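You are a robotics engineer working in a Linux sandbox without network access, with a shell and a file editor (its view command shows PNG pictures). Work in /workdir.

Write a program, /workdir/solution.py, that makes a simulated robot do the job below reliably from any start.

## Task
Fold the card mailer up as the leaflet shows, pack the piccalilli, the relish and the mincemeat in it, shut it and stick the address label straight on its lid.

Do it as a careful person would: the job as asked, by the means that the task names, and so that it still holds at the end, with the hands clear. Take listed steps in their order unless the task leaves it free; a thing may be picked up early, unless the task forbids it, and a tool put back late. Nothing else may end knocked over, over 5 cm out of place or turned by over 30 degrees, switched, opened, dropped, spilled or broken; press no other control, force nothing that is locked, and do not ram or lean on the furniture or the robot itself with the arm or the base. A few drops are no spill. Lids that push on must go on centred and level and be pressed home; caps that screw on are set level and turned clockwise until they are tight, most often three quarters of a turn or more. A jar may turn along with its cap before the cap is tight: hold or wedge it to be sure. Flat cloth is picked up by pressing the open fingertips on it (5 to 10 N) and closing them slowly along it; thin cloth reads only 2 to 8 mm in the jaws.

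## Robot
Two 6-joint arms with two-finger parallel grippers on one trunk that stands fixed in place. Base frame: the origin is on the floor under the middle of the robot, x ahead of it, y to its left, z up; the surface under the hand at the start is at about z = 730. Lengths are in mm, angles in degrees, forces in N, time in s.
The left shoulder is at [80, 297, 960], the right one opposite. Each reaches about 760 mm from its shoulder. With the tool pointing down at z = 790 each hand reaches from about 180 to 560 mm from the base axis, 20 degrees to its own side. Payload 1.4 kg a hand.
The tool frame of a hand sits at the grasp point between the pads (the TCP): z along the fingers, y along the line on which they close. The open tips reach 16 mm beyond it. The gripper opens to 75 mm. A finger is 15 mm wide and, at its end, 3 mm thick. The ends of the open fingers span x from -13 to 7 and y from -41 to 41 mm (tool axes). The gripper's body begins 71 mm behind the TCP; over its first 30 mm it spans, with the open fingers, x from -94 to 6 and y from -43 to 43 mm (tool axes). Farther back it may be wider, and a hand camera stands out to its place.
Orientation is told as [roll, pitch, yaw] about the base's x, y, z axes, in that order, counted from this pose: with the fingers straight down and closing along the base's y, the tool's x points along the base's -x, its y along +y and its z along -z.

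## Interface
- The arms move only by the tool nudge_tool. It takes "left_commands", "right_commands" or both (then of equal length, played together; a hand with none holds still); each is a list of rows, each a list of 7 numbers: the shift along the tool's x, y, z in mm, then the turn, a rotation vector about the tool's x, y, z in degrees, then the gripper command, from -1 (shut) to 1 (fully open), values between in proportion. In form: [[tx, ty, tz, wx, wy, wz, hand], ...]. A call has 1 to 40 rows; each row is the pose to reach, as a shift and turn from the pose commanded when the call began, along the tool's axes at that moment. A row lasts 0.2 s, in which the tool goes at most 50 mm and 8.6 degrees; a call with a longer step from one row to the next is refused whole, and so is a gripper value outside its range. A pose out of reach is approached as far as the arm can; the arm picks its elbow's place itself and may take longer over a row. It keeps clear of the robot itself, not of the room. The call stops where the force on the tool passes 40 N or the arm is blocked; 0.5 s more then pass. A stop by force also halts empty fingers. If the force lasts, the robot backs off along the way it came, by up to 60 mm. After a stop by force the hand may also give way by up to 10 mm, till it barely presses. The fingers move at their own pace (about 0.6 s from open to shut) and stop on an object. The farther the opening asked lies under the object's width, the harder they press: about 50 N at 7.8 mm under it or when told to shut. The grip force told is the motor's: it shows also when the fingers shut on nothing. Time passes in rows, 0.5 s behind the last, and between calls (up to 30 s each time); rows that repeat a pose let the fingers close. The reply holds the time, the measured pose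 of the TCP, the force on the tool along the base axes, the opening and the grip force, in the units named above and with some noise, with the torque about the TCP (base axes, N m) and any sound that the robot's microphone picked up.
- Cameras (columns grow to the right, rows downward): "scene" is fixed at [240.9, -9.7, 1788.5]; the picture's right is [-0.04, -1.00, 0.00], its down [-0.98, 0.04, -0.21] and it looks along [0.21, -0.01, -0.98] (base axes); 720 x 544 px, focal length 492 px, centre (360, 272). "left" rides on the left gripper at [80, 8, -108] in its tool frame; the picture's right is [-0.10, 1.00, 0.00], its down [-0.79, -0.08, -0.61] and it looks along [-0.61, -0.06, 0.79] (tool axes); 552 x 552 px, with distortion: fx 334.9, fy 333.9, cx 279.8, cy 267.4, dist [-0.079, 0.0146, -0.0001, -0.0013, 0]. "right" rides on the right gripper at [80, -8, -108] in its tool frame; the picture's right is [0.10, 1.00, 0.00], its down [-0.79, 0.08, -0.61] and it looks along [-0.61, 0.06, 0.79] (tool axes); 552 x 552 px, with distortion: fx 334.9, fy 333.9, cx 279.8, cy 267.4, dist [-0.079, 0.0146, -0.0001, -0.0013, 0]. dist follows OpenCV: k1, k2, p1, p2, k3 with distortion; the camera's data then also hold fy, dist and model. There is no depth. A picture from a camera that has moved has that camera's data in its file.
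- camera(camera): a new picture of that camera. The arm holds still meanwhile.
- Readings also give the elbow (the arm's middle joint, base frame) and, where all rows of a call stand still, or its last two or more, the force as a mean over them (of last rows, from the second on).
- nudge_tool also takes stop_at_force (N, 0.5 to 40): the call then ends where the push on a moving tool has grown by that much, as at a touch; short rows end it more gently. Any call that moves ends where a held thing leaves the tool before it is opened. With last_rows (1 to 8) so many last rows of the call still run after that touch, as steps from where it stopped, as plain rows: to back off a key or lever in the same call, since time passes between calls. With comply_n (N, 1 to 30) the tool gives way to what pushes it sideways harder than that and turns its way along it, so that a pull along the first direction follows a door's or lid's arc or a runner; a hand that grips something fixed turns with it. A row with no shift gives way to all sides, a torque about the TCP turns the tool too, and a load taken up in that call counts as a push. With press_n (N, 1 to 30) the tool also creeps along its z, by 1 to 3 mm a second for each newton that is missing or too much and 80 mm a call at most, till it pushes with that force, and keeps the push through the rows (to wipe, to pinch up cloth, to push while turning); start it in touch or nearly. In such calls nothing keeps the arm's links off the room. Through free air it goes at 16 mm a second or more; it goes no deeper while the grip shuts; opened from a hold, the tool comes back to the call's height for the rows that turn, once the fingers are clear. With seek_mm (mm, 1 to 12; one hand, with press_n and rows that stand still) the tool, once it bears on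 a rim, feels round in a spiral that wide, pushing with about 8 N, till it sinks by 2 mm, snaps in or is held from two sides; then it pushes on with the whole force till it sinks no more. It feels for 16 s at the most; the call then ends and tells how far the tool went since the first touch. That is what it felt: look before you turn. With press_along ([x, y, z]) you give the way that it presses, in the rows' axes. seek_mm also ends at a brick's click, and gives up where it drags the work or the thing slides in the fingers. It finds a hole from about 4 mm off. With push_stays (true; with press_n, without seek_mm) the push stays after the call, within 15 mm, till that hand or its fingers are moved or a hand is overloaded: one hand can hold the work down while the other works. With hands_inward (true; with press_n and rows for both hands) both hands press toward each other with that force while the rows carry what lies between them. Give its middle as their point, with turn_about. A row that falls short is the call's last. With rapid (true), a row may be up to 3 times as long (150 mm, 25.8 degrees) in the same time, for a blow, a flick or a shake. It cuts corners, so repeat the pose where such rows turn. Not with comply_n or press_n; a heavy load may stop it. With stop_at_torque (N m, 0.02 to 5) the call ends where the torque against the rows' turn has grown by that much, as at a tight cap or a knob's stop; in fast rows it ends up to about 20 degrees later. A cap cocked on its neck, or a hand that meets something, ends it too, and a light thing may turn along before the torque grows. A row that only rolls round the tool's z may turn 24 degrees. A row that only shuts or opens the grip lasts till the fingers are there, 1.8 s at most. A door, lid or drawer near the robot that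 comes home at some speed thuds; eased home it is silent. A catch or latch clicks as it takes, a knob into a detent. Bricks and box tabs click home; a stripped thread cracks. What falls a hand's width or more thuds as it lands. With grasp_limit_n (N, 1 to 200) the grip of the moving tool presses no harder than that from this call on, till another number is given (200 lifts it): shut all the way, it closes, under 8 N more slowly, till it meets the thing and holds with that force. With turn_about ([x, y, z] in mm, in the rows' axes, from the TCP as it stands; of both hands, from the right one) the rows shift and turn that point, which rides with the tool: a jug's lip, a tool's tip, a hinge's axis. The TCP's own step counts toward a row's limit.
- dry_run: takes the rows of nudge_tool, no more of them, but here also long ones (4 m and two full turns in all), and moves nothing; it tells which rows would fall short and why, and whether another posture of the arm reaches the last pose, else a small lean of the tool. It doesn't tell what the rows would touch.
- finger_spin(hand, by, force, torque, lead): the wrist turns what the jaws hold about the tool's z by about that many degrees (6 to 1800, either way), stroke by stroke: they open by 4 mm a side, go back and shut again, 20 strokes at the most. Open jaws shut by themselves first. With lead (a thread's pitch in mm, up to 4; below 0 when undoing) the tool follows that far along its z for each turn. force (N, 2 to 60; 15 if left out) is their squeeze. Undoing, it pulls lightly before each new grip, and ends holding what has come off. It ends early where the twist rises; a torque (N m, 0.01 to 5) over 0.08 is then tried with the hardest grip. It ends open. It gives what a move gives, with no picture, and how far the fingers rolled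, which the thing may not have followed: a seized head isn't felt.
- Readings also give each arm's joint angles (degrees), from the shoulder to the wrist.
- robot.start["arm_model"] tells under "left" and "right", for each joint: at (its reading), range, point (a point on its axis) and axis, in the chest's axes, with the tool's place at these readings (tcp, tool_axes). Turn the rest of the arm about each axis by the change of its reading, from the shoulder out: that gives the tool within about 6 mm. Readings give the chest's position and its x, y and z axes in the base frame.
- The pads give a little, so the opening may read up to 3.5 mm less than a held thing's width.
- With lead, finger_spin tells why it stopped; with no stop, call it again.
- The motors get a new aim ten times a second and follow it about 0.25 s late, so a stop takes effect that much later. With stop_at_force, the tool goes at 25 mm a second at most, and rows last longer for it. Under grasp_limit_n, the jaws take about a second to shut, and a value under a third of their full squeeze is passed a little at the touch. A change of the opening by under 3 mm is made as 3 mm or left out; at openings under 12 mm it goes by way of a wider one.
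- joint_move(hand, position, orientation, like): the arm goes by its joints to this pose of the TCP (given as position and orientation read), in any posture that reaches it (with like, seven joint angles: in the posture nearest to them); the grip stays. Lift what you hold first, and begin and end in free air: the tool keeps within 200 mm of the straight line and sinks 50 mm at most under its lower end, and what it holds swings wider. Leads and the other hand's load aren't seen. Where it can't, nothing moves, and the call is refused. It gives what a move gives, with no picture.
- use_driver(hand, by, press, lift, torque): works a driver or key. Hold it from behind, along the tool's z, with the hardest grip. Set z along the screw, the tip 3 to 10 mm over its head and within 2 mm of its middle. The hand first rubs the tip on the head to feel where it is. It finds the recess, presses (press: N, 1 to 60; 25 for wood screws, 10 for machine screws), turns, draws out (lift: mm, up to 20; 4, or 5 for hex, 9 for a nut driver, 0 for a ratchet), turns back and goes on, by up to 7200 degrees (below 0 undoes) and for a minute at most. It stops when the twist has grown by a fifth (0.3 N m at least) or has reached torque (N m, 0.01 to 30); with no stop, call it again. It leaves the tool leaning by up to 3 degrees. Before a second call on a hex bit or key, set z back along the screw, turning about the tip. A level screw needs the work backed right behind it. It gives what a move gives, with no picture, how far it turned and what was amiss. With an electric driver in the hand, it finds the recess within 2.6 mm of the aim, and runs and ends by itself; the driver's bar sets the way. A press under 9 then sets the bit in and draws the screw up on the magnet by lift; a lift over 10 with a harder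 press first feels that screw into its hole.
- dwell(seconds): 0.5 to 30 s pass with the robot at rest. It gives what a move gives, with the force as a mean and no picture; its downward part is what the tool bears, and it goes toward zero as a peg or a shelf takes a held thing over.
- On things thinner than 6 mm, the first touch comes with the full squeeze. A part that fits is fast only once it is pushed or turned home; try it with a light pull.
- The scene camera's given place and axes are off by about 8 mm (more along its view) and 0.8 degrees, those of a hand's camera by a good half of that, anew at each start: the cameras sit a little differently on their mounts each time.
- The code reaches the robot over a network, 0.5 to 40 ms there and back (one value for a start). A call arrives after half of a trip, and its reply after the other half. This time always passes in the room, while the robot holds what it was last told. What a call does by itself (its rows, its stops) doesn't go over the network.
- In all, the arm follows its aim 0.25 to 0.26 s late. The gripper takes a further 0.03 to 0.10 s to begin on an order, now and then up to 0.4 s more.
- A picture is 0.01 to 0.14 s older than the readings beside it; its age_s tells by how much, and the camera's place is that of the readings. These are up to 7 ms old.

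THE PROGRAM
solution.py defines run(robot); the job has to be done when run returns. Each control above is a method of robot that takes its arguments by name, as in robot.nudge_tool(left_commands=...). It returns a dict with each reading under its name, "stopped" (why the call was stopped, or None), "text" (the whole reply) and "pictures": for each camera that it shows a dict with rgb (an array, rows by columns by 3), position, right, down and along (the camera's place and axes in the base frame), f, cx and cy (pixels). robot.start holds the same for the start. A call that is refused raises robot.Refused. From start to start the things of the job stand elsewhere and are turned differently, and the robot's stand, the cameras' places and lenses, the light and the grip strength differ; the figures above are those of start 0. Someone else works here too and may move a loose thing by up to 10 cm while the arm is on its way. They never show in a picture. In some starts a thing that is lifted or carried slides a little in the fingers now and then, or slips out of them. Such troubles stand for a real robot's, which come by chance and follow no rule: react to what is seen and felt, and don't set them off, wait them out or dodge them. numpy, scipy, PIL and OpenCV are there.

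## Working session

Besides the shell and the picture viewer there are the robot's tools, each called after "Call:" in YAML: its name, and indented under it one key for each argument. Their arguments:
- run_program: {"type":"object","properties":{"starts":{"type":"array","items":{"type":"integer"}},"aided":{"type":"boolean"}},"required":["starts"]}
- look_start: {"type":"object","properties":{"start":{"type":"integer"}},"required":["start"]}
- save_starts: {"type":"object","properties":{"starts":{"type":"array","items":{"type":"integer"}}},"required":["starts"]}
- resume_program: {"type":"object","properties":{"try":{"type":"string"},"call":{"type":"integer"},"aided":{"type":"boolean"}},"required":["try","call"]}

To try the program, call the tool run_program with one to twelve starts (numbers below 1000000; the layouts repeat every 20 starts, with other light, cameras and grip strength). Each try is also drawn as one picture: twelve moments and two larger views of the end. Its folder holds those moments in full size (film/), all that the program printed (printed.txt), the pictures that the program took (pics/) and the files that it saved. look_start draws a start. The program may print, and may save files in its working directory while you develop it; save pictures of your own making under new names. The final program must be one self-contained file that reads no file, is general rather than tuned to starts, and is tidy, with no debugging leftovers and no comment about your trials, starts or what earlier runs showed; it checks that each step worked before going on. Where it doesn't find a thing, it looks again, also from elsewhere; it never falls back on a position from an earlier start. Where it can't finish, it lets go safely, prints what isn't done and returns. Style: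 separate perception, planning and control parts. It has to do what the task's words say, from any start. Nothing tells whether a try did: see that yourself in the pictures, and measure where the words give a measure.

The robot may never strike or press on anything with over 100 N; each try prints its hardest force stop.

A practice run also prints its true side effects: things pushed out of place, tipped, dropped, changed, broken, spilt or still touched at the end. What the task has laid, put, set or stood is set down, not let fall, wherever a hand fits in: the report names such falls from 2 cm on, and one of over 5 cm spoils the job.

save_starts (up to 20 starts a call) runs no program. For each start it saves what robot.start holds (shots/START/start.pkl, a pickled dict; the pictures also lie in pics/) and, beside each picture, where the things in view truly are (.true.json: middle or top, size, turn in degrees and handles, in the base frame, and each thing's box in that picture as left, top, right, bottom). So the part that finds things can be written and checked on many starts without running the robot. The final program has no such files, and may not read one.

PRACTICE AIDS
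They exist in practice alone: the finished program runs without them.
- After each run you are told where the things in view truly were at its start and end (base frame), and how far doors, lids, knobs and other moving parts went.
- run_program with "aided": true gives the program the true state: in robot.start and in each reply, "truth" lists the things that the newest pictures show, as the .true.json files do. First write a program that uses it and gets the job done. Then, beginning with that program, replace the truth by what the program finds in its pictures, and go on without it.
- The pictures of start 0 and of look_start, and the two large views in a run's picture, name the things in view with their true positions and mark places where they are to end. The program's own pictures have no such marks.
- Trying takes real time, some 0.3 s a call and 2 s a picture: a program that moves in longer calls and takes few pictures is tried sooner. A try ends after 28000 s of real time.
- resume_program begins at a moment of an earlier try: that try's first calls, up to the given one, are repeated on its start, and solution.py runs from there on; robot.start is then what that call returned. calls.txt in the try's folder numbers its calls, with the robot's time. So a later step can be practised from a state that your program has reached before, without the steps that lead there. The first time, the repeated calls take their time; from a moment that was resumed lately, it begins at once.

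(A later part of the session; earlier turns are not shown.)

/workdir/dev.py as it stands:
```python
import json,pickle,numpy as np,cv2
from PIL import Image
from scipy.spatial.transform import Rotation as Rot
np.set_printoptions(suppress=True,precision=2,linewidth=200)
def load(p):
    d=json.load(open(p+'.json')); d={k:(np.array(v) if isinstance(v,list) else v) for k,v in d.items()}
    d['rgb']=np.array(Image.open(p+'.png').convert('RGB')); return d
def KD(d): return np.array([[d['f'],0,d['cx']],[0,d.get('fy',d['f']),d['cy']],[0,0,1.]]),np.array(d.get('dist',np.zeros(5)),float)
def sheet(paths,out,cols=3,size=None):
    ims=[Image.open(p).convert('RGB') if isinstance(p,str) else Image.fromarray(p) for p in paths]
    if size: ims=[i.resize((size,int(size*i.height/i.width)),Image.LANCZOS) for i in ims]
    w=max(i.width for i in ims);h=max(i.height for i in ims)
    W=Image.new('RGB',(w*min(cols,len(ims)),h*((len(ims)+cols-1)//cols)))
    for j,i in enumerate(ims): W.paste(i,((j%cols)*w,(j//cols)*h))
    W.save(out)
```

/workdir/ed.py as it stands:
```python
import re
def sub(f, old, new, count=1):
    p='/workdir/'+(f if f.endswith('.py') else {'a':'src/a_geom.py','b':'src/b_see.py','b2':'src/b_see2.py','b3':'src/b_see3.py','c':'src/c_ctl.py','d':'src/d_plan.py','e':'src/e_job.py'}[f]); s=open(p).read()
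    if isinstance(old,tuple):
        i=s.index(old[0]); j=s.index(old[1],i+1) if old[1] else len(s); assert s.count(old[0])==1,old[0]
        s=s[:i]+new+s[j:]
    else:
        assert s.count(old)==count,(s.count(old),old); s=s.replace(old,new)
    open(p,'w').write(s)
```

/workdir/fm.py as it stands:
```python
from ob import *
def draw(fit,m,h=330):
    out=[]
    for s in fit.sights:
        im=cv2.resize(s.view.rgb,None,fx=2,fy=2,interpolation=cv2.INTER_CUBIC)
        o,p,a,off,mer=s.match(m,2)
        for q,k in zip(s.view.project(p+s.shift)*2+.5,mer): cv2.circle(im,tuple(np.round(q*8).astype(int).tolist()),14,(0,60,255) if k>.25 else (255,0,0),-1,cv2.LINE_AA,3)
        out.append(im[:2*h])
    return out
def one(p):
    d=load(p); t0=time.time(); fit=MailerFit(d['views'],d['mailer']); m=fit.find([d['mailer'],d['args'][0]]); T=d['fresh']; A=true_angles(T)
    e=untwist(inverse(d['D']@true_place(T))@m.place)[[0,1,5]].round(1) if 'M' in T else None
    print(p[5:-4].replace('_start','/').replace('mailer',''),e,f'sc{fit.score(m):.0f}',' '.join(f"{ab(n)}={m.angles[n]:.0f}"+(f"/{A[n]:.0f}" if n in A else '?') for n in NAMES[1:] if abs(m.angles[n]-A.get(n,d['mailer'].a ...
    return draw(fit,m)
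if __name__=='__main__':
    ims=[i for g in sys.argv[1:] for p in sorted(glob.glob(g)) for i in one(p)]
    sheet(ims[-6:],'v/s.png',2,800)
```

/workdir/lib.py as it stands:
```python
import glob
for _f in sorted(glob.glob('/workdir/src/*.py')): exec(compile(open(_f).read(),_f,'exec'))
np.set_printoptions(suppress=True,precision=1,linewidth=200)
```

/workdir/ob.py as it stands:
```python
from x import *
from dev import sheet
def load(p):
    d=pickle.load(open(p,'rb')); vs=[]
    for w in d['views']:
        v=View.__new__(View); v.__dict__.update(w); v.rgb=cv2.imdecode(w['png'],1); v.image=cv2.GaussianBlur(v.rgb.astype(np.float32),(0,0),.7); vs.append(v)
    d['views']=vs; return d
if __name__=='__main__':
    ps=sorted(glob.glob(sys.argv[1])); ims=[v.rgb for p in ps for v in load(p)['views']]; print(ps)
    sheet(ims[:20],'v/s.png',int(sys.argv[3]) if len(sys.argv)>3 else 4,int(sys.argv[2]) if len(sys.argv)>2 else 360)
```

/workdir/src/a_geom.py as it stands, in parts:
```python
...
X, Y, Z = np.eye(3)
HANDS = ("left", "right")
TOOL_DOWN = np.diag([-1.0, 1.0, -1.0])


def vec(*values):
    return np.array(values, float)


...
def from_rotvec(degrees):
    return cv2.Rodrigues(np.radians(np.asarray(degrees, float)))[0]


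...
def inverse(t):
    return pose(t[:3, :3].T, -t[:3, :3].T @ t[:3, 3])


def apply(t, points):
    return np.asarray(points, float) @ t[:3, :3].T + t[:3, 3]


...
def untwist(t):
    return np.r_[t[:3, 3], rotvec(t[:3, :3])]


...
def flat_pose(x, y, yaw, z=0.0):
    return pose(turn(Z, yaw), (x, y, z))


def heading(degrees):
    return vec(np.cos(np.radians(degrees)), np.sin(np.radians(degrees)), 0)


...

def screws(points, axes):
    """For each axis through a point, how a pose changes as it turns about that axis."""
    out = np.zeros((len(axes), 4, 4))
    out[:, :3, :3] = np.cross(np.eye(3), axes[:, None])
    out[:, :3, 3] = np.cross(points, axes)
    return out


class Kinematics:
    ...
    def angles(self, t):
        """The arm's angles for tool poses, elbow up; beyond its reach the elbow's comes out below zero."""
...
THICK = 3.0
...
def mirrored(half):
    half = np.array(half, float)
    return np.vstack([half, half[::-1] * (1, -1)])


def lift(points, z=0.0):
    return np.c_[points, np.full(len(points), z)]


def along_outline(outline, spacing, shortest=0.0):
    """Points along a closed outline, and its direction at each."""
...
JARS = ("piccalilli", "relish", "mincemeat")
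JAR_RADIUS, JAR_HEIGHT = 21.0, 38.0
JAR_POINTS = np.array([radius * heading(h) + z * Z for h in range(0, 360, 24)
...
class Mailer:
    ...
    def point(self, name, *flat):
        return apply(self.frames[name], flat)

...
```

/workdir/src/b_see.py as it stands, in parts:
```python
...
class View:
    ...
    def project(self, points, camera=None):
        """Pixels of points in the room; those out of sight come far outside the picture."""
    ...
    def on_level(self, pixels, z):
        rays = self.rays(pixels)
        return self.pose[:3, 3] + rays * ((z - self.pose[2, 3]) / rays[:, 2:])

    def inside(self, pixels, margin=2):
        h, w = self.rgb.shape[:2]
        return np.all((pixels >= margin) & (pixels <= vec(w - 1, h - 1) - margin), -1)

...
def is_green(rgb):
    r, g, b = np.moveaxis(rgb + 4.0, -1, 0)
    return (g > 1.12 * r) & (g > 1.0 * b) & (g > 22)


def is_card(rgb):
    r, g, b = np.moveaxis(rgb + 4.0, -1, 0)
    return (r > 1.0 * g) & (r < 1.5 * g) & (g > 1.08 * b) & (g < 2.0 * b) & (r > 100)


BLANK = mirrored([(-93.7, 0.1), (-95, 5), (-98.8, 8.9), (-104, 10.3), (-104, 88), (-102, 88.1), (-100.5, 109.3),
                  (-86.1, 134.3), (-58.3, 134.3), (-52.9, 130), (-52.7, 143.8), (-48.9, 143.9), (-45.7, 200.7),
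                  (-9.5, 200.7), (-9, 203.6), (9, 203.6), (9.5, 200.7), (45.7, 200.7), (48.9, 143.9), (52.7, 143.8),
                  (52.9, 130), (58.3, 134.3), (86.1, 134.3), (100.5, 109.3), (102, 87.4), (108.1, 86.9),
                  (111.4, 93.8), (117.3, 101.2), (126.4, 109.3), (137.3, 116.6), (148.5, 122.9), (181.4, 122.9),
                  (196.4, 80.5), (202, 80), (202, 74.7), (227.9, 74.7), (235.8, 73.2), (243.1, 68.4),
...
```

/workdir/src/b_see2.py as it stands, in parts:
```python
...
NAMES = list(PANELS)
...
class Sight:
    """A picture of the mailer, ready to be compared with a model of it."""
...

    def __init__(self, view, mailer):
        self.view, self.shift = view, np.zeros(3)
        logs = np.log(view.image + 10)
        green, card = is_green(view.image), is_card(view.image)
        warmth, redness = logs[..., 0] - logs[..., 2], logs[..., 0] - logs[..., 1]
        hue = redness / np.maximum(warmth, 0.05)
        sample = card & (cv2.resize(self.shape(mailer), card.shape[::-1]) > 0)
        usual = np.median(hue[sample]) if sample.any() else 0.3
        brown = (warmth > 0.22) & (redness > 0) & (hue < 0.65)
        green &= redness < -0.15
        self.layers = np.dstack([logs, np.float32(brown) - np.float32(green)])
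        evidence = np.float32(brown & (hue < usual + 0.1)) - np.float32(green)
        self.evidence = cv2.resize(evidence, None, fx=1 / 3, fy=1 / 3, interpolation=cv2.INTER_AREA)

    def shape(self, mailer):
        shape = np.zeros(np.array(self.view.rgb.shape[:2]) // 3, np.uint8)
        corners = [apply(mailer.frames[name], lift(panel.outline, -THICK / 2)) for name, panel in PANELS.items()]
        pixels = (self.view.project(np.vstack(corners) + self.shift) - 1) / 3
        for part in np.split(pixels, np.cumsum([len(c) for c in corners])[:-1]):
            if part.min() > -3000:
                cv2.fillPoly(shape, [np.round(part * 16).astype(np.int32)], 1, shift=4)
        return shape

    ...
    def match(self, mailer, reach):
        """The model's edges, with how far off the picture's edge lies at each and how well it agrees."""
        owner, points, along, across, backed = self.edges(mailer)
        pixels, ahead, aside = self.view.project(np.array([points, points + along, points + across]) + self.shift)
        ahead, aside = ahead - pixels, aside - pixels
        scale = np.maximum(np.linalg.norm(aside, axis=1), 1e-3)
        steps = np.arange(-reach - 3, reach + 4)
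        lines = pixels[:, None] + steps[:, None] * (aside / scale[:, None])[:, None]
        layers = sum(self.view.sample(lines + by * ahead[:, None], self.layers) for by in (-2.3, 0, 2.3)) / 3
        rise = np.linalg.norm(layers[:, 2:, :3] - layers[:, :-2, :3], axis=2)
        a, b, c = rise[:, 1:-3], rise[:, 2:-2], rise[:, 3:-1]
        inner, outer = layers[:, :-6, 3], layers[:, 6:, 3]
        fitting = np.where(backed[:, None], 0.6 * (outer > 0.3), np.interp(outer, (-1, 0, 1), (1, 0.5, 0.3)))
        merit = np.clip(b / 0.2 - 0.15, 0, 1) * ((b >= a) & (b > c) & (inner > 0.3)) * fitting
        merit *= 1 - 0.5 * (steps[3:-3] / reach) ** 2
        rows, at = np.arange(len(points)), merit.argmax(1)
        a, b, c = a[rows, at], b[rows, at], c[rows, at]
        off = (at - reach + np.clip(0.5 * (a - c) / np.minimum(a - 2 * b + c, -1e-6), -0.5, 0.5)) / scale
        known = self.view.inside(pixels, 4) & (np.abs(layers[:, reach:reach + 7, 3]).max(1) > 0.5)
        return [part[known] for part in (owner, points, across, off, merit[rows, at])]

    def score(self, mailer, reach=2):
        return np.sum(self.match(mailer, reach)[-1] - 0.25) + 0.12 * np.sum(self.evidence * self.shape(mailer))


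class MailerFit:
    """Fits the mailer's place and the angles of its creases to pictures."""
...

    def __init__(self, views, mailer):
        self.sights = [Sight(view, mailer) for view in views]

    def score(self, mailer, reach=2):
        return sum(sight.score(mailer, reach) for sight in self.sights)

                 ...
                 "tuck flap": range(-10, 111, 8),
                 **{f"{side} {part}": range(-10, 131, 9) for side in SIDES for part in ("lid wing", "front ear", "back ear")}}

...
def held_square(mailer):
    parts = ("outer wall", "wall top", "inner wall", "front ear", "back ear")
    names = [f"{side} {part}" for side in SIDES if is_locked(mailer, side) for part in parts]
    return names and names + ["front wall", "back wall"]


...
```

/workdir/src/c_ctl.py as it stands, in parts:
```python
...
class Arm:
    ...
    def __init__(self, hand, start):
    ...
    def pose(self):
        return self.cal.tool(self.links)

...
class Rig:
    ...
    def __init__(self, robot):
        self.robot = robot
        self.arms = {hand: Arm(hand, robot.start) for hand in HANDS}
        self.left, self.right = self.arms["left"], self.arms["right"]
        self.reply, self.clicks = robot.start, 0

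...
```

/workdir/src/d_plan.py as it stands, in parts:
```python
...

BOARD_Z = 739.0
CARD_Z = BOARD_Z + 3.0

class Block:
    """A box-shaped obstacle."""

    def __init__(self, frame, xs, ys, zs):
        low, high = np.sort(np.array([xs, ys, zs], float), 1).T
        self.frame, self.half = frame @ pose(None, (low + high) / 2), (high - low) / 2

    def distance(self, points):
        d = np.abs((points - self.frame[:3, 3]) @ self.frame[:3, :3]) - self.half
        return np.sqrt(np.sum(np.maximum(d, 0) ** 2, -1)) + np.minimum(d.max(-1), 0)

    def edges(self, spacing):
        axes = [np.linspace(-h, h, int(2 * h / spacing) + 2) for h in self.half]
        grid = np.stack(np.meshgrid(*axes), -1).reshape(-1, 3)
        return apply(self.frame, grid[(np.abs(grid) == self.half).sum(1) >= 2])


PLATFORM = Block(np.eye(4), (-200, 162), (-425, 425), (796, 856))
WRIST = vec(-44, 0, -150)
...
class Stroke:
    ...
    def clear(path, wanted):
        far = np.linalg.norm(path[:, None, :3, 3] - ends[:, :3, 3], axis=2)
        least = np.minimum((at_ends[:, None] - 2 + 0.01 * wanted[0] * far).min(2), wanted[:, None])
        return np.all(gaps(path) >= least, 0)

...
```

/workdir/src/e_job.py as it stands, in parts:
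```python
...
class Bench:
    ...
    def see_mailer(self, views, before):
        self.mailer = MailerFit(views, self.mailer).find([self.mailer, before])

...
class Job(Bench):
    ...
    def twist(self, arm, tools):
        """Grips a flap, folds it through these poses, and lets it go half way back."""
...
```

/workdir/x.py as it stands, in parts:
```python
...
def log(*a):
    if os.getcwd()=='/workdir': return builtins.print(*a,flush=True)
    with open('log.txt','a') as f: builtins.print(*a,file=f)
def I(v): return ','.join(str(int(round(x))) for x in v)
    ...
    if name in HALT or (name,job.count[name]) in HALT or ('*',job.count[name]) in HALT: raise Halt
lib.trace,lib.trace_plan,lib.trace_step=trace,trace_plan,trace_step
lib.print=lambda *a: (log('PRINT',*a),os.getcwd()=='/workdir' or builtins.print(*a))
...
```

```bash
cd /workdir && python - <<'EOF'
from ed import sub
sub('b2',('    def __init__(self, view, mailer):','    def shape(self'),'''    def __init__(self, view, board):
        self.view, self.shift = view, np.zeros(3)
        logs = np.log(view.image + 10)
        warmth, redness = logs[..., 0] - logs[..., 2], logs[..., 0] - logs[..., 1]
        ground = view.ground(BOARD_Z)
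        over_board = board.distance(ground) < 1
        sample = over_board & is_card(view.image)
        least = 0.55 * np.percentile(warmth[sample], 15) if sample.any() else 0.2
        brown = (warmth > least) & (redness > 0) & (redness < 0.65 * warmth)
        green = is_green(view.image) & (redness < -0.15)
        pale = (warmth < least) & (view.image.min(2) > 150)
        self.layers = np.dstack([logs, np.float32(brown) - np.float32(green | pale)])
        evidence = np.float32(brown & over_board) - np.float32(green | pale)
        self.evidence = cv2.resize(evidence, None, fx=1 / 3, fy=1 / 3, interpolation=cv2.INTER_AREA)

''')
sub('b2','(1, 0.5, 0.3))','(1, 0.6, 0.6))')
sub('b2','''    def __init__(self, views, mailer):
        self.sights = [Sight(view, mailer) for view in views]''','''    def __init__(self, views, board):
        self.sights = [Sight(view, board) for view in views]''')
sub('b2','range(-10, 131, 9)','range(-9, 109, 9)')
sub('b','''    def inside(self''','''    def ground(self, z):
        """For each pixel, the point on a level that it shows; far away if it looks above it."""
        h, w = self.rgb.shape[:2]
        grid = np.mgrid[1.5:h:4, 1.5:w:4][::-1]
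        rays = cv2.resize(self.rays(grid.reshape(2, -1).T).reshape(*grid.shape[1:], 3), (w, h))
        return self.pose[:3, 3] + rays * ((z - self.pose[2, 3]) / np.minimum(rays[..., 2:], -1e-3))

    def inside(self''')
sub('e','MailerFit(views, self.mailer)','MailerFit(views, self.board)')
sub('fm.py',"MailerFit(d['views'],d['mailer'])","MailerFit(d['views'],d['board'])")
sub('fm.py',("    print(p[5","    return draw"),'''    s=' '.join(f"{ab(n)}={m.angles[n]:.0f}"+(f"/{A[n]:.0f}" if n in A else '?') for n in NAMES[1:] if abs(m.angles[n]-A.get(n,d['mailer'].angles[n]))>5 and n not in held_square(m))
    if s or e is None or np.abs(e).max()>2.6 or len(sys.argv)<5 and '*' not in sys.argv[1]: print(p[5:-4].replace('_start','/').replace('mailer',''),e,f'sc{fit.score(m):.0f}',s,f'{time.time()-t0:.1f}s',flush=True)
''')
EOF
export OMP_NUM_THREADS=1; python fm.py 'runs/079*/mailer*' > /tmp/a.txt & python fm.py 'runs/078_start1*/mailer*'; wait; cat /tmp/a.txt
```

```text
079/3/0129 [-1.3 -0.4  0.5] sc1510 tf=-1? 1.5s
079/3/0518 [-0.4 -0.3  0.7] sc843 lid=85/92 1.1s
079/3/0549 [-0.2 -1.   0.5] sc635 tf=82/88 llw=108/91 rlw=108/92 1.1s
079/7/0497 [-0.6  0.9  0.1] sc830 tf=84? llw=108/90 rlw=108/91 1.1s
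079/7/0529 [-0.9  1.5  0.2] sc827 rlw=108/91 1.2s
```

```bash
cd /workdir && python - <<'EOF'
from ed import sub
sub('b2','range(-9, 109, 9)','range(-9, 100, 9)')
EOF
python ob.py 'runs/079_start1*/things*' 400 4; cp v/s.png v/s1.png; python ob.py 'runs/079_start12/jar*' 320 5
```

```text
['runs/079_start1/things0070.pkl', 'runs/079_start12/things0070.pkl']
['runs/079_start12/jar0073.pkl', 'runs/079_start12/jar0083.pkl', 'runs/079_start12/jar0086.pkl', 'runs/079_start12/jar0096.pkl', 'runs/079_start12/jar0336.pkl', 'runs/079_start12/jar0354.pkl', 'runs/079_start12/jar0364.pkl', 'runs/079_start12/jar0382.pkl', 'runs/079_start12/jar0391.pkl']
```

View /workdir/v/s1.png

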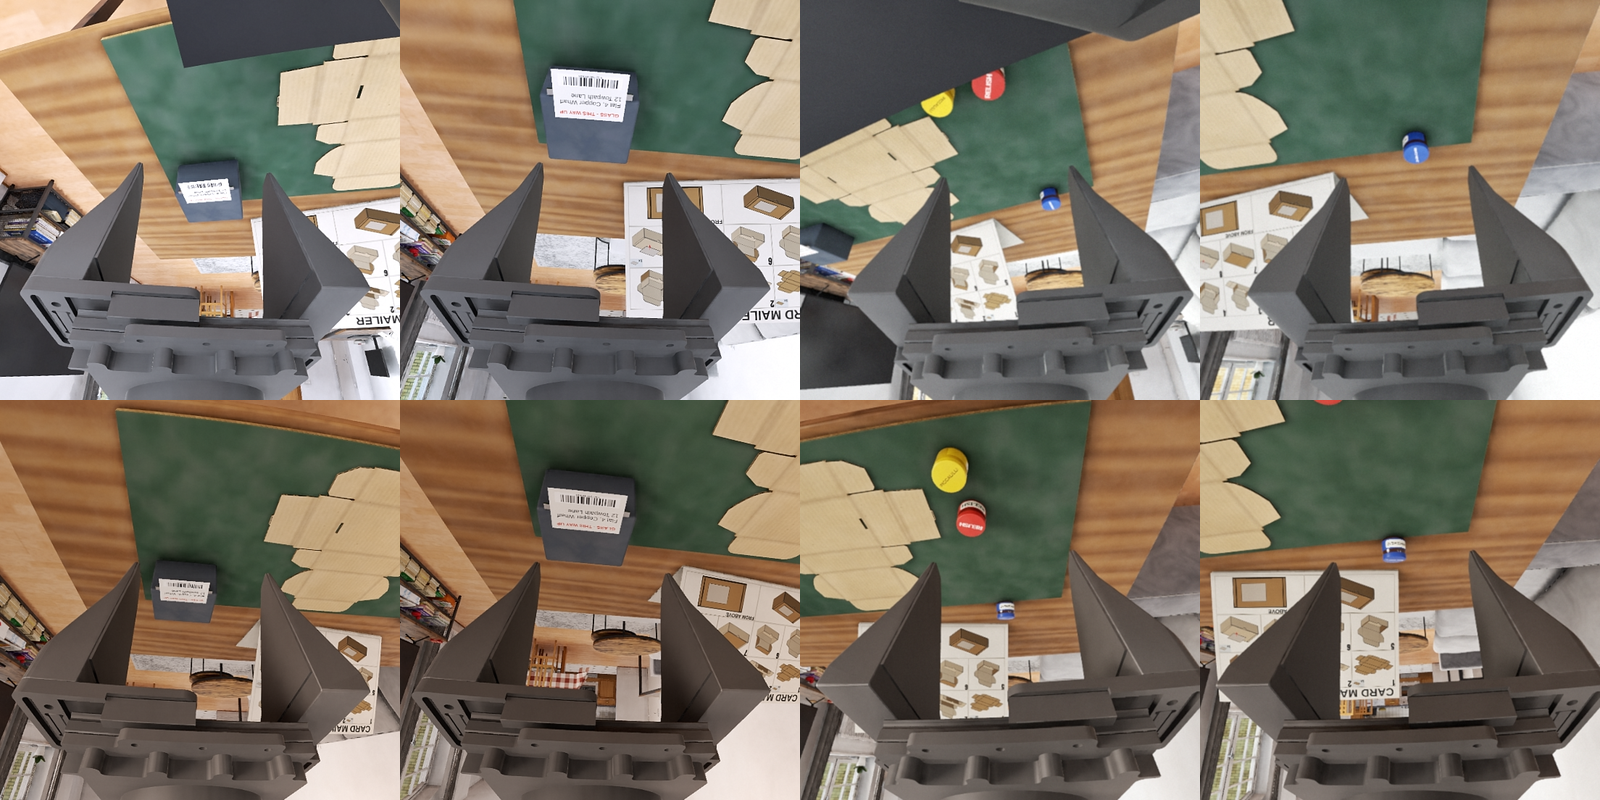

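View /workdir/v/s.png

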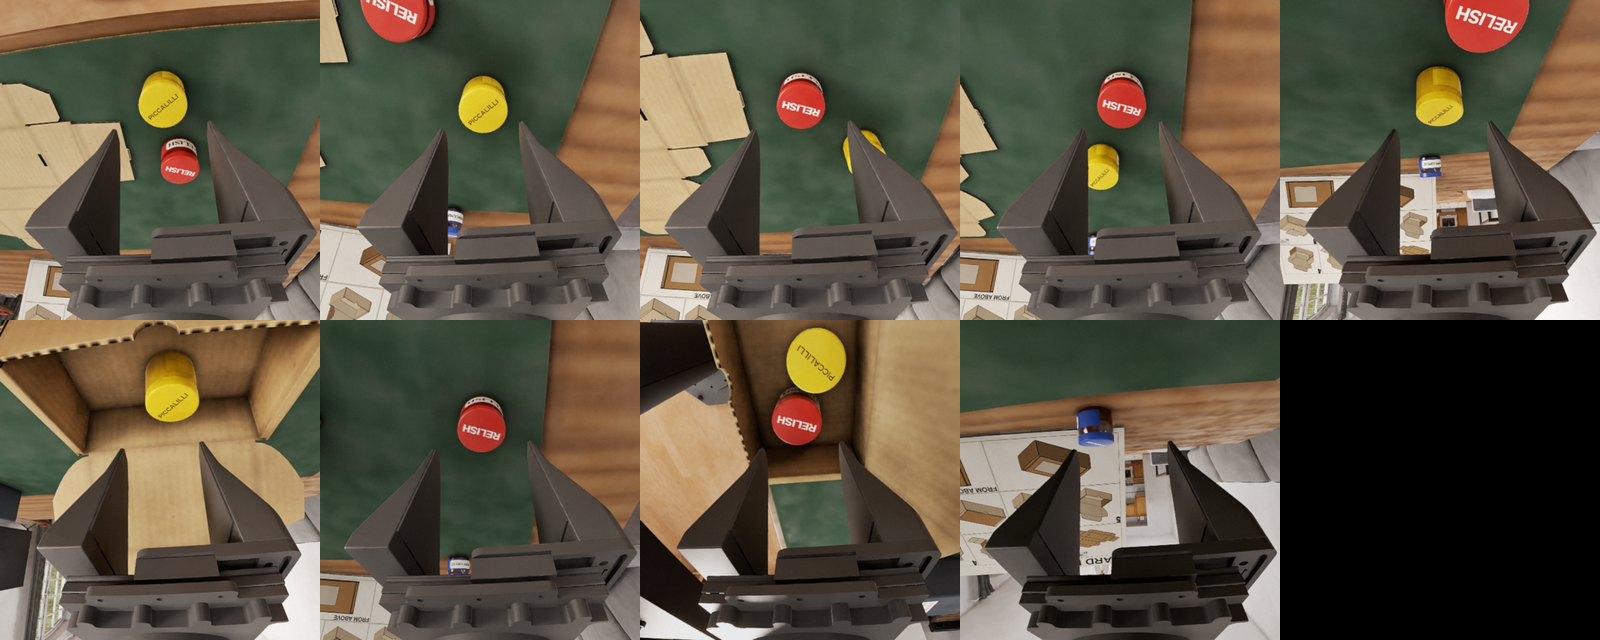

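```bash
cd /workdir && cat > t.py <<'EOF'
from ob import *
ims=[]
for p in ('12/jar0086','12/jar0354','12/jar0391','3/jar0373','7/jar0381','1/jar0073'):
    g=sorted(glob.glob('runs/079_start'+p[:-4]+'*')); p=min(g,key=lambda q:abs(int(q[-8:-4])-int(p[-4:])))
    d=load(p); v=d['views'][0]; n=d['args'][0]; t=d['seen'][n]; c=apply(d['D'],vec(*t['centre'])-19*Z)
    q=v.project(c+19*Z).round().astype(int); k=4; im=cv2.resize(v.rgb[q[1]-65:q[1]+65,q[0]-60:q[0]+60],None,fx=k,fy=k,interpolation=cv2.INTER_CUBIC)
    for z in (0,10,20,30,38):
        for h in range(0,360,30):
            w=(v.project(c+21*heading(h)+z*Z)-q+(60,65)+.5)*k-.5; cv2.circle(im,tuple(w.round().astype(int).tolist()),2,(0,255,0) if z in(0,38) else (0,255,255),-1)
    ims.append(im); print(n,t['size'] if 'size' in t else t.keys(),[v.sample(v.project(c+38*Z+17*heading(h))[None])[0].round() for h in (0,90)])
sheet(ims,'v/s.png',3,400)
EOF
python t.py
```

```text
relish [42.0, 42.0, 38.0] [array([206.,  62.,  52.], dtype=float32), array([205.,  54.,  43.], dtype=float32)]
piccalilli [42.0, 42.0, 38.0] [array([215., 184.,  26.], dtype=float32), array([222., 195.,  36.], dtype=float32)]
mincemeat [42.0, 42.0, 38.0] [array([157., 156., 173.], dtype=float32), array([104., 115., 165.], dtype=float32)]
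mincemeat [42.0, 42.0, 38.0] [array([ 76., 116., 201.], dtype=float32), array([ 60., 103., 196.], dtype=float32)]
mincemeat [42.0, 42.0, 38.0] [array([ 55.,  86., 172.], dtype=float32), array([ 61.,  90., 174.], dtype=float32)]
piccalilli [42.0, 42.0, 38.0] [array([232., 205.,  40.], dtype=float32), array([241., 218.,  66.], dtype=float32)]
```

View /workdir/v/s.png

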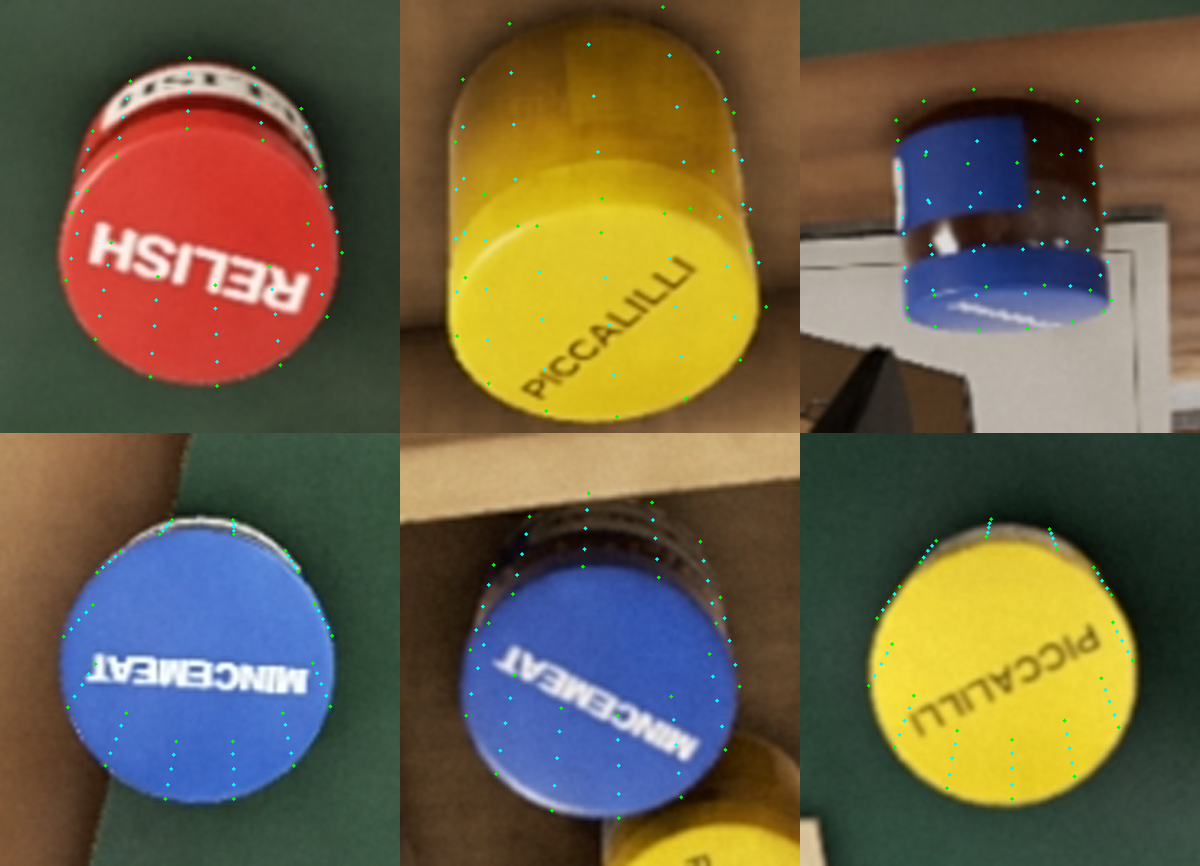

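```bash
cd /workdir && cat > src/b_see3.py <<'EOF'


# ----------------------------------------------------------------------
# Seeing the board, the jars and the label
# ----------------------------------------------------------------------

def patches(mask, least, bridge=1):
    """The convex outlines of a mask's larger patches; gaps of so many pixels do not part them."""
    mask = cv2.morphologyEx(np.uint8(mask), cv2.MORPH_OPEN, np.ones((3, 3)))
    mask = cv2.morphologyEx(mask, cv2.MORPH_CLOSE, np.ones((bridge, bridge)))
    outlines, _ = cv2.findContours(mask, cv2.RETR_EXTERNAL, cv2.CHAIN_APPROX_SIMPLE)
    return [cv2.convexHull(outline)[:, 0] for outline in outlines if cv2.contourArea(outline) > least]


def rectangle(points):
    """The middle and heading of the rectangle round points on a level, and its sides, the shorter first."""
    (x, y), sides, angle = cv2.minAreaRect(np.float32(points[:, :2]))
    angle += 90 * (sides[0] > sides[1])
    return flat_pose(x, y, (angle + 90) % 180 - 90, points[0, 2]), np.sort(sides)


def find_board(views, blank):
    """The green board under the blank."""
    points = np.vstack([view.on_level(patch, BOARD_Z) for view in views for patch in patches(is_green(view.image), 6000)]
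                       + [apply(blank, lift(BLANK, -THICK))])
    frame, (a, b) = rectangle(points[np.linalg.norm(points - blank[:3, 3], axis=1) < 700])
    return Block(frame, (-a / 2, a / 2), (-b / 2, b / 2), (TABLE_Z - BOARD_Z, 0))


def lid_colour(view, name):
    r, g, b = np.moveaxis(np.log(view.image + 10), -1, 0)
    return {"piccalilli": (2.5 * g - b - 1.5 * r > 0.5) & (r > g - 0.06), "relish": (r - 2 * g + b > 0.33) & (r - g > 0.45),
            "mincemeat": (b - r > 0.55) & (b - g > 0.33)}[name]


def jar_patches(view, name, board, feeder):
    """Patches that may be this jar: how much of a jar each would be, where it would stand, and its outline."""
    found = []
    for patch in patches(lid_colour(view, name), 40, 7):
        outline = view.on_level(patch, BOARD_Z + 28)
        place, ray = outline.mean(0), outline.mean(0) - view.pose[:3, 3]
        share = cv2.contourArea(patch) * (ray @ ray) / (np.pi * (JAR_RADIUS * view.f[0]) ** 2)
        if 0.15 < share < 6 and ray @ view.pose[:3, 2] > 0 and board.distance(place) < 170 and not (feeder and feeder.distance(place) < 30):
            found.append((min(share, 1 / share + 0.3), place, patch))
    return found


def fit_jar(outlines, middle, tilt, spread):
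    """The pose of a jar whose lid lies within the coloured outlines, as they lie within the jar; and the misfit."""
    ways = np.array([heading(h)[:2] for h in range(0, 360, 12)]).T
    rings = np.array([[JAR_RADIUS * heading(h) + z * Z for h in range(0, 360, 10)] for z in (19, 11, -19)])
    reaches = [(patch @ ways).max(0) for _, patch in outlines]

    def placed(x):
        return pose(from_rotvec((*(tilt + x[3:]), 0)), middle + x[:3])

    def misfit(x):
        parts = [x / spread]
        for (view, _), seen in zip(outlines, reaches):
            reach = (view.project(apply(placed(x), rings)) @ ways).max(1)
            scale = np.linalg.norm(middle - view.pose[:3, 3]) / view.f[0]
            off = (seen - np.clip(seen, reach[:2].max(0), reach.max(0))) * scale
            parts.append(np.sign(off) * np.sqrt(2 * np.log1p(off ** 2 / 2)))
        return np.concatenate(parts)

    fit = least_squares(misfit, np.zeros(5), max_nfev=25)
    return placed(fit.x) @ pose(None, -JAR_HEIGHT / 2 * Z), fit.cost / len(outlines)


def find_jar(views, name, board, feeder, level):
    """The pose of a jar's foot, or None; level tells the height of the ground at a point."""
    found = [(*max(each, key=lambda f: f[0]), view) for view in views for each in [jar_patches(view, name, board, feeder)] if each]
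    if not found:
        return None
    most, place, *_ = max(found, key=lambda f: f[0])
    outlines = [(view, patch) for share, spot, patch, view in found if share > 0.7 * most and np.linalg.norm(spot - place) < 50]
    middle = vec(*place[:2], level(place) + JAR_HEIGHT / 2)
    guesses = [(0, (0, 0), (0.5, 0.5)), (6, (0, 0), (25, 12))] + [(16, 90 * heading(h)[:2], (3, 25)) for h in range(0, 360, 45)]
    best, least = None, np.inf
    for doubt, tilt, (up, tip) in guesses:
        if doubt < least:
            jar, misfit = fit_jar(outlines, middle, tilt, vec(99, 99, up, tip, tip))
            trace_fit(doubt, misfit, jar)
            if misfit + doubt < least:
                best, least = jar, misfit + doubt
    return best if best[2, 2] < 0.7 else pose(None, apply(best, JAR_GRIP) - JAR_GRIP)


LABEL = mirrored([(-31, 42.5), (31, 42.5)])


def fit_label(view, guess, spread, reaches=(14, 8, 4, 2)):
    """The pose near a guess that lays the label's outline on white edges, and the share of it that has such edges."""
    flat, direction = along_outline(LABEL, 3.0)
    points, outward, x = lift(flat), np.cross(Z, lift(direction)), np.zeros(6)
    for reach in reaches:
        steps = np.arange(-reach - 1.5, reach + 1.6, 0.25)
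        lines = view.project(apply(guess @ twist(x), points[:, None] + steps[:, None] * outward[:, None]))
        white = view.sample(lines).min(2)
        drop = (white[:, :-12] - white[:, 12:]) * (white[:, :-12] > 0.8 * np.percentile(white, 95))
        drop = np.minimum(drop, white[:, :-12] - np.maximum.accumulate(white[:, :11:-1], 1)[:, ::-1] + 15)
        good = (drop.max(1) > 25) & view.inside(lines).all(1)
        pixels, along = lines[good, drop.argmax(1)[good] + 6], direction[good]
        along = np.subtract(*view.project(apply(guess @ twist(x), [points[good] + lift(along), points[good]])))
        normals = along[:, ::-1] * (1, -1) / np.linalg.norm(along, axis=1, keepdims=True)

        def misfit(x):
            return np.r_[np.sum((view.project(apply(guess @ twist(x), points[good])) - pixels) * normals, 1), x / spread]

        fit = least_squares(misfit, x, loss="soft_l1", f_scale=reach / 6)
        x = fit.x
    return guess @ twist(x), np.sum(np.abs(fit.fun[:-6]) < 1) / len(points)


def find_label(views, z):
    """The pose of the label where it lies level at about this height, or None."""
    found = []
    for view in views:
        white = view.image.min(2)
        for share in (0.85, 0.72, 0.55):
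            for patch in patches((white > share * white.max()) & (white > 0.75 * view.image.max(2)), 400, 5):
                guess, sides = rectangle(view.on_level(patch, z))
                if np.all(np.abs(sides / np.ptp(LABEL, axis=0) - 1) < 0.25):
                    label, seen = fit_label(view, guess, vec(20, 20, 0.3, 0.05, 0.05, 20), (7, 4, 2))
                    found += [(seen / np.linalg.norm((label - view.pose)[:3, 3]), label)] * int(seen > 0.6)
    return max(found, key=lambda f: f[0])[1] if found else None
EOF
python - <<'EOF'
from ed import sub
s=open('src/d_plan.py').read(); i=s.index('BOARD_Z = 739.0'); j=s.index('PLATFORM = Block')
blk=s[s.index('class Block'):j]
open('src/d_plan.py','w').write(s[:i]+s[j:])
sub('a','def screws(',blk+'def screws(')
sub('a','HANDS = ("left", "right")\n','HANDS = ("left", "right")\nTABLE_Z, BOARD_Z, CARD_Z, FEEDER_Z = 730.0, 739.0, 742.0, 814.0\n')
sub('a','JAR_RADIUS, JAR_HEIGHT = 21.0, 38.0','JAR_RADIUS, JAR_HEIGHT, JAR_GRIP = 21.0, 38.0, vec(0, 0, 27)')
sub('x.py','lib.trace,lib','lib.trace_fit=lambda *a:None\nlib.trace,lib')
EOF
cat > fj.py <<'EOF'
from ob import *
fits=[]; lib.trace_fit=lambda d,m,j: fits.append((d,m,j))
def tj(d,n): return apply(d['D'],vec(*d['seen'][n]['centre'])-19*Z)
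def one(d,n,board,feeder):
    fits.clear(); m=d['mailer']
    level=lambda p: CARD_Z if np.all(np.abs(apply(inverse(m.place),p)[:2])<(50,85)) else BOARD_Z if board.distance(vec(*p[:2],BOARD_Z))<1 else TABLE_Z
    j=find_jar(d['views'],n,board,feeder,level)
    if j is None: return n[0]+':NONE'
    return n[0]+':'+I(j[:3,3]-tj(d,n))+(' LYING' if j[2,2]<.9 else '')+'('+' '.join(f'{min(m for e,m,_ in fits if e==k):.0f}' for k in sorted({f[0] for f in fits}))+')'
def tl(d):
    t=d['seen']['address label']; return d['D']@flat_pose(*t['centre'][:2],t['yaw']+90,t['centre'][2])
for r in sorted(glob.glob(sys.argv[1])):
    out=[]
    for p in sorted(glob.glob(r+'/things*')+glob.glob(r+'/jar*')+glob.glob(r+'/label*'),key=lambda p:p[-8:]):
        d=load(p)
        if 'things' in p:
            b=find_board(d['views'],d['mailer'].place); l=find_label(d['views'],FEEDER_Z)
            out.append('board '+I(untwist(inverse(d['mailer'].place)@b.frame)[[0,1,5]]-(66.75,0,0))+' '+I(2*b.half[:2])+' label '+(I(untwist(inverse(tl(d))@l)[[0,1,2,5]]) if l is not None else 'NONE'))
            f=Block(tl(d),(-8,113),(-60,58),(-75,0)); out+=[one(d,n,b,f) for n in JARS]+['|']
        elif 'label' in p: out.append('label '+str(untwist(inverse(tl(d))@find_label(d['views'],FEEDER_Z))[[0,1,2,5]].round(1)))
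        else: out.append(one(d,d['args'][0],b,f))
    print(r[5:],' '.join(out))
EOF
python fj.py 'runs/07[89]*'
```

```text
078_start10 board 0,1,0 390,855 label 2,1,1,0 p:0,1,0(7 3) r:0,0,0(1) m:18,-4,-22(15 1) | p:0,-1,0(4) p:-1,1,0(2) r:0,0,0(0) r:-1,0,0(1)
078_start12 board -2,0,0 388,856 label -1,0,1,0 p:-8,4,15(11 1) r:-2,0,0(0) m:48,-6,-38(27 5) | p:0,-1,0(5) p:0,-1,0(4) r:0,-1,0(0) r:0,-1,0(0)
078_start16 board 2,1,0 389,856 label -1,2,2,0 p:-7,0,14(7 0) r:23,-10,-30(53 12 5) m:-4,-1,0(7 6) | r:1,0,0(4) r:1,0,0(1)
078_start7 board -1,-1,0 390,855 label -1,0,1,0 p:-9,-2,15(7 0) r:1,-1,0(1) m:-2,0,-1(9 6) |
079_start1 board 3,0,0 390,859 label -2,1,1,0 p:14,-12,-18(20 11 6) r:31,33,17 LYING(68 28 15) m:-3,-1,0(14 10) | p:1,1,0(5) p:2,0,0(4) r:1,0,0(1) r:1,-2,0(1)
079_start12 board -1,0,0 389,855 label -1,1,1,0 p:-9,5,18(13 1) r:-1,0,0(1) m:60,-6,-46(65 6) | p:1,-1,0(5) p:-1,-1,0(5) r:-1,0,0(0) r:0,0,0(0) p:0,-1,0(1) p:2,-1,0(1) r:-1,-1,0(0) r:0,-1,0(2) m:22,-5,-6(22 1)
079_start3 board -1,0,0 391,857 label 0,0,2,0 p:-1,-1,0(1) r:-1,0,-1(5) m:5,0,-10(12 4) | p:0,-2,0(1) p:-1,0,0(2) p:0,0,0(0) p:3,-2,0(3) r:0,0,0(0) r:0,-1,0(1) m:0,0,0(2) m:-3,3,0(1) m:-2,0,0(0) m:-1,-2,-4(12 1) label [ 1.  -0.1  1.6  0.3]
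079_start7 board 0,-1,0 389,855 label -2,0,1,0 p:-6,-2,11(9 0) r:1,-1,0(1) m:-2,0,0(7 5) | p:2,-3,0(2) p:1,-1,0(2) r:1,-1,0(0) r:0,-1,0(1) m:0,-1,0(0) m:0,-2,-6(18 2) label [-0.3 -0.7  0.  -0.1]
```

```bash
cd /workdir && python - <<'EOF'
from ed import sub
sub('b3',('def fit_jar','LABEL = mirrored'),'''def fit_jar(outlines, middle, tilt, spread):
    """The pose of the middle of a jar whose lid lies within the coloured outlines, where nothing grey hides it, as they
    lie within the jar; and the misfit."""
    ways = np.array([heading(h)[:2] for h in range(0, 360, 12)]).T
    rings = np.array([JAR_RADIUS * heading(h) + z * Z for z in (19, 11, -19) for h in range(0, 360, 10)])

    def placed(x):
        return pose(from_rotvec((*(tilt + x[3:]), 0)), middle + x[:3])

    def hidden(view, x):
        lid = view.project(apply(placed(x), rings[:72]))
        pixels = lid[(lid @ ways).argmax(0)] - 2 * ways.T
        colours = view.sample(pixels)
        return np.ptp(colours, axis=1) <= 0.27 * colours.max(1)

    def misfit(x, unseen):
        parts = [x / spread]
        for (view, patch), unsure in zip(outlines, unseen):
            seen, reach = (patch @ ways).max(0), view.project(apply(placed(x), rings)) @ ways
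            off = seen - np.clip(seen, np.where(unsure, -np.inf, reach[:72].max(0)), reach.max(0))
            parts.append(np.sign(off) * np.sqrt(2 * np.log1p(off ** 2 / 8)))
        return np.concatenate(parts)

    fit = least_squares(misfit, np.zeros(5), args=([False] * len(outlines),), max_nfev=15)
    fit = least_squares(misfit, fit.x, args=([hidden(view, fit.x) for view, _ in outlines],), max_nfev=10)
    return placed(fit.x), fit.cost / len(outlines)


def find_jar(views, name, board, feeder, level):
    """The pose of a jar's foot, or None; level tells the height of the ground at a point."""
    found = [(*max(each, key=lambda f: f[0]), view) for view in views for each in [jar_patches(view, name, board, feeder)] if each]
    if not found:
        return None
    most, place, *_ = max(found, key=lambda f: f[0])
    outlines = [(view, patch) for share, spot, patch, view in found if share > 0.7 * most and np.linalg.norm(spot - place) < 50]
    place = fit_jar(outlines, place - 9 * Z, (0, 0), vec(99, 99, 0.5, 0.5, 0.5))[0][:3, 3]
    standing, leaning, perched = (0, 19, (0, 0), 0.5, 0.5), (6, 18, (0, 0), 2, 12), (20, 70, (0, 0), 4, 12)
    best, least = None, np.inf
    for doubt, height, tilt, up, tip in [standing, leaning, perched] + [(14, 21, 90 * heading(h)[:2], 2, 20) for h in range(0, 360, 45)]:
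        if doubt < least:
            jar, misfit = fit_jar(outlines, vec(*place[:2], level(place) + height), tilt, vec(99, 99, up, tip, tip))
            trace_fit(doubt, misfit, jar)
            if misfit + doubt < least:
                best, least = jar @ pose(None, -JAR_HEIGHT / 2 * Z), misfit + doubt
    return best if best[2, 2] < 0.7 else pose(None, apply(best, JAR_GRIP) - JAR_GRIP)


''')
EOF
python fj.py 'runs/07[89]*' | sed 's/board.*label [^ ]* p:/p:/'
```

```text
078_start10 p:0,0,0(2) r:0,0,0(0) m:-2,0,0(4) | p:0,-1,0(3) p:-1,1,0(2) r:0,0,0(0) r:-1,0,0(1)
078_start12 p:-1,0,0(3) r:-2,0,0(0) m:-21,0,3(2) | p:0,-1,0(4) p:0,-1,0(4) r:0,-1,0(0) r:0,-1,0(0)
078_start16 p:2,1,0(2) r:2,1,0(0) m:-4,-1,0(1) | r:1,0,0(3) r:1,0,0(1)
078_start7 p:2,-1,0(2) r:1,-1,0(0) m:-2,0,0(2) |
079_start1 p:1,0,0(0) r:40,9,22 LYING(22 32 2 20) m:-4,-1,0(3) | p:1,1,0(4) p:2,0,0(3) r:1,0,0(1) r:1,-2,0(1)
079_start12 p:0,0,0(4) r:-1,0,0(0) m:23,-26,26 LYING(22 11 3) | p:1,-1,0(4) p:-1,-1,0(4) r:-1,0,0(0) r:0,0,0(0) p:0,-1,0(1) p:2,-1,0(1) r:-1,-1,0(0) r:0,-1,0(2) m:12,-1,0(4)
079_start3 p:-1,-1,0(0) r:-2,0,0(1) m:-6,0,0(2) | p:0,-2,0(1) p:-1,0,0(1) p:0,0,0(0) p:3,-2,0(2) r:0,0,0(0) r:0,-1,0(1) m:0,0,0(1) m:-3,3,0(1) m:-2,0,0(0) m:-1,-1,0(6) label [ 1.  -0.1  1.6  0.3]
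079_start7 p:1,-1,0(2) r:0,-1,0(0) m:-3,0,0(1) | p:2,-3,0(2) p:1,-1,0(2) r:1,-1,0(0) r:0,-1,0(1) m:0,-1,0(0) m:-1,-2,0(6 2) label [-0.3 -0.7  0.  -0.1]
```

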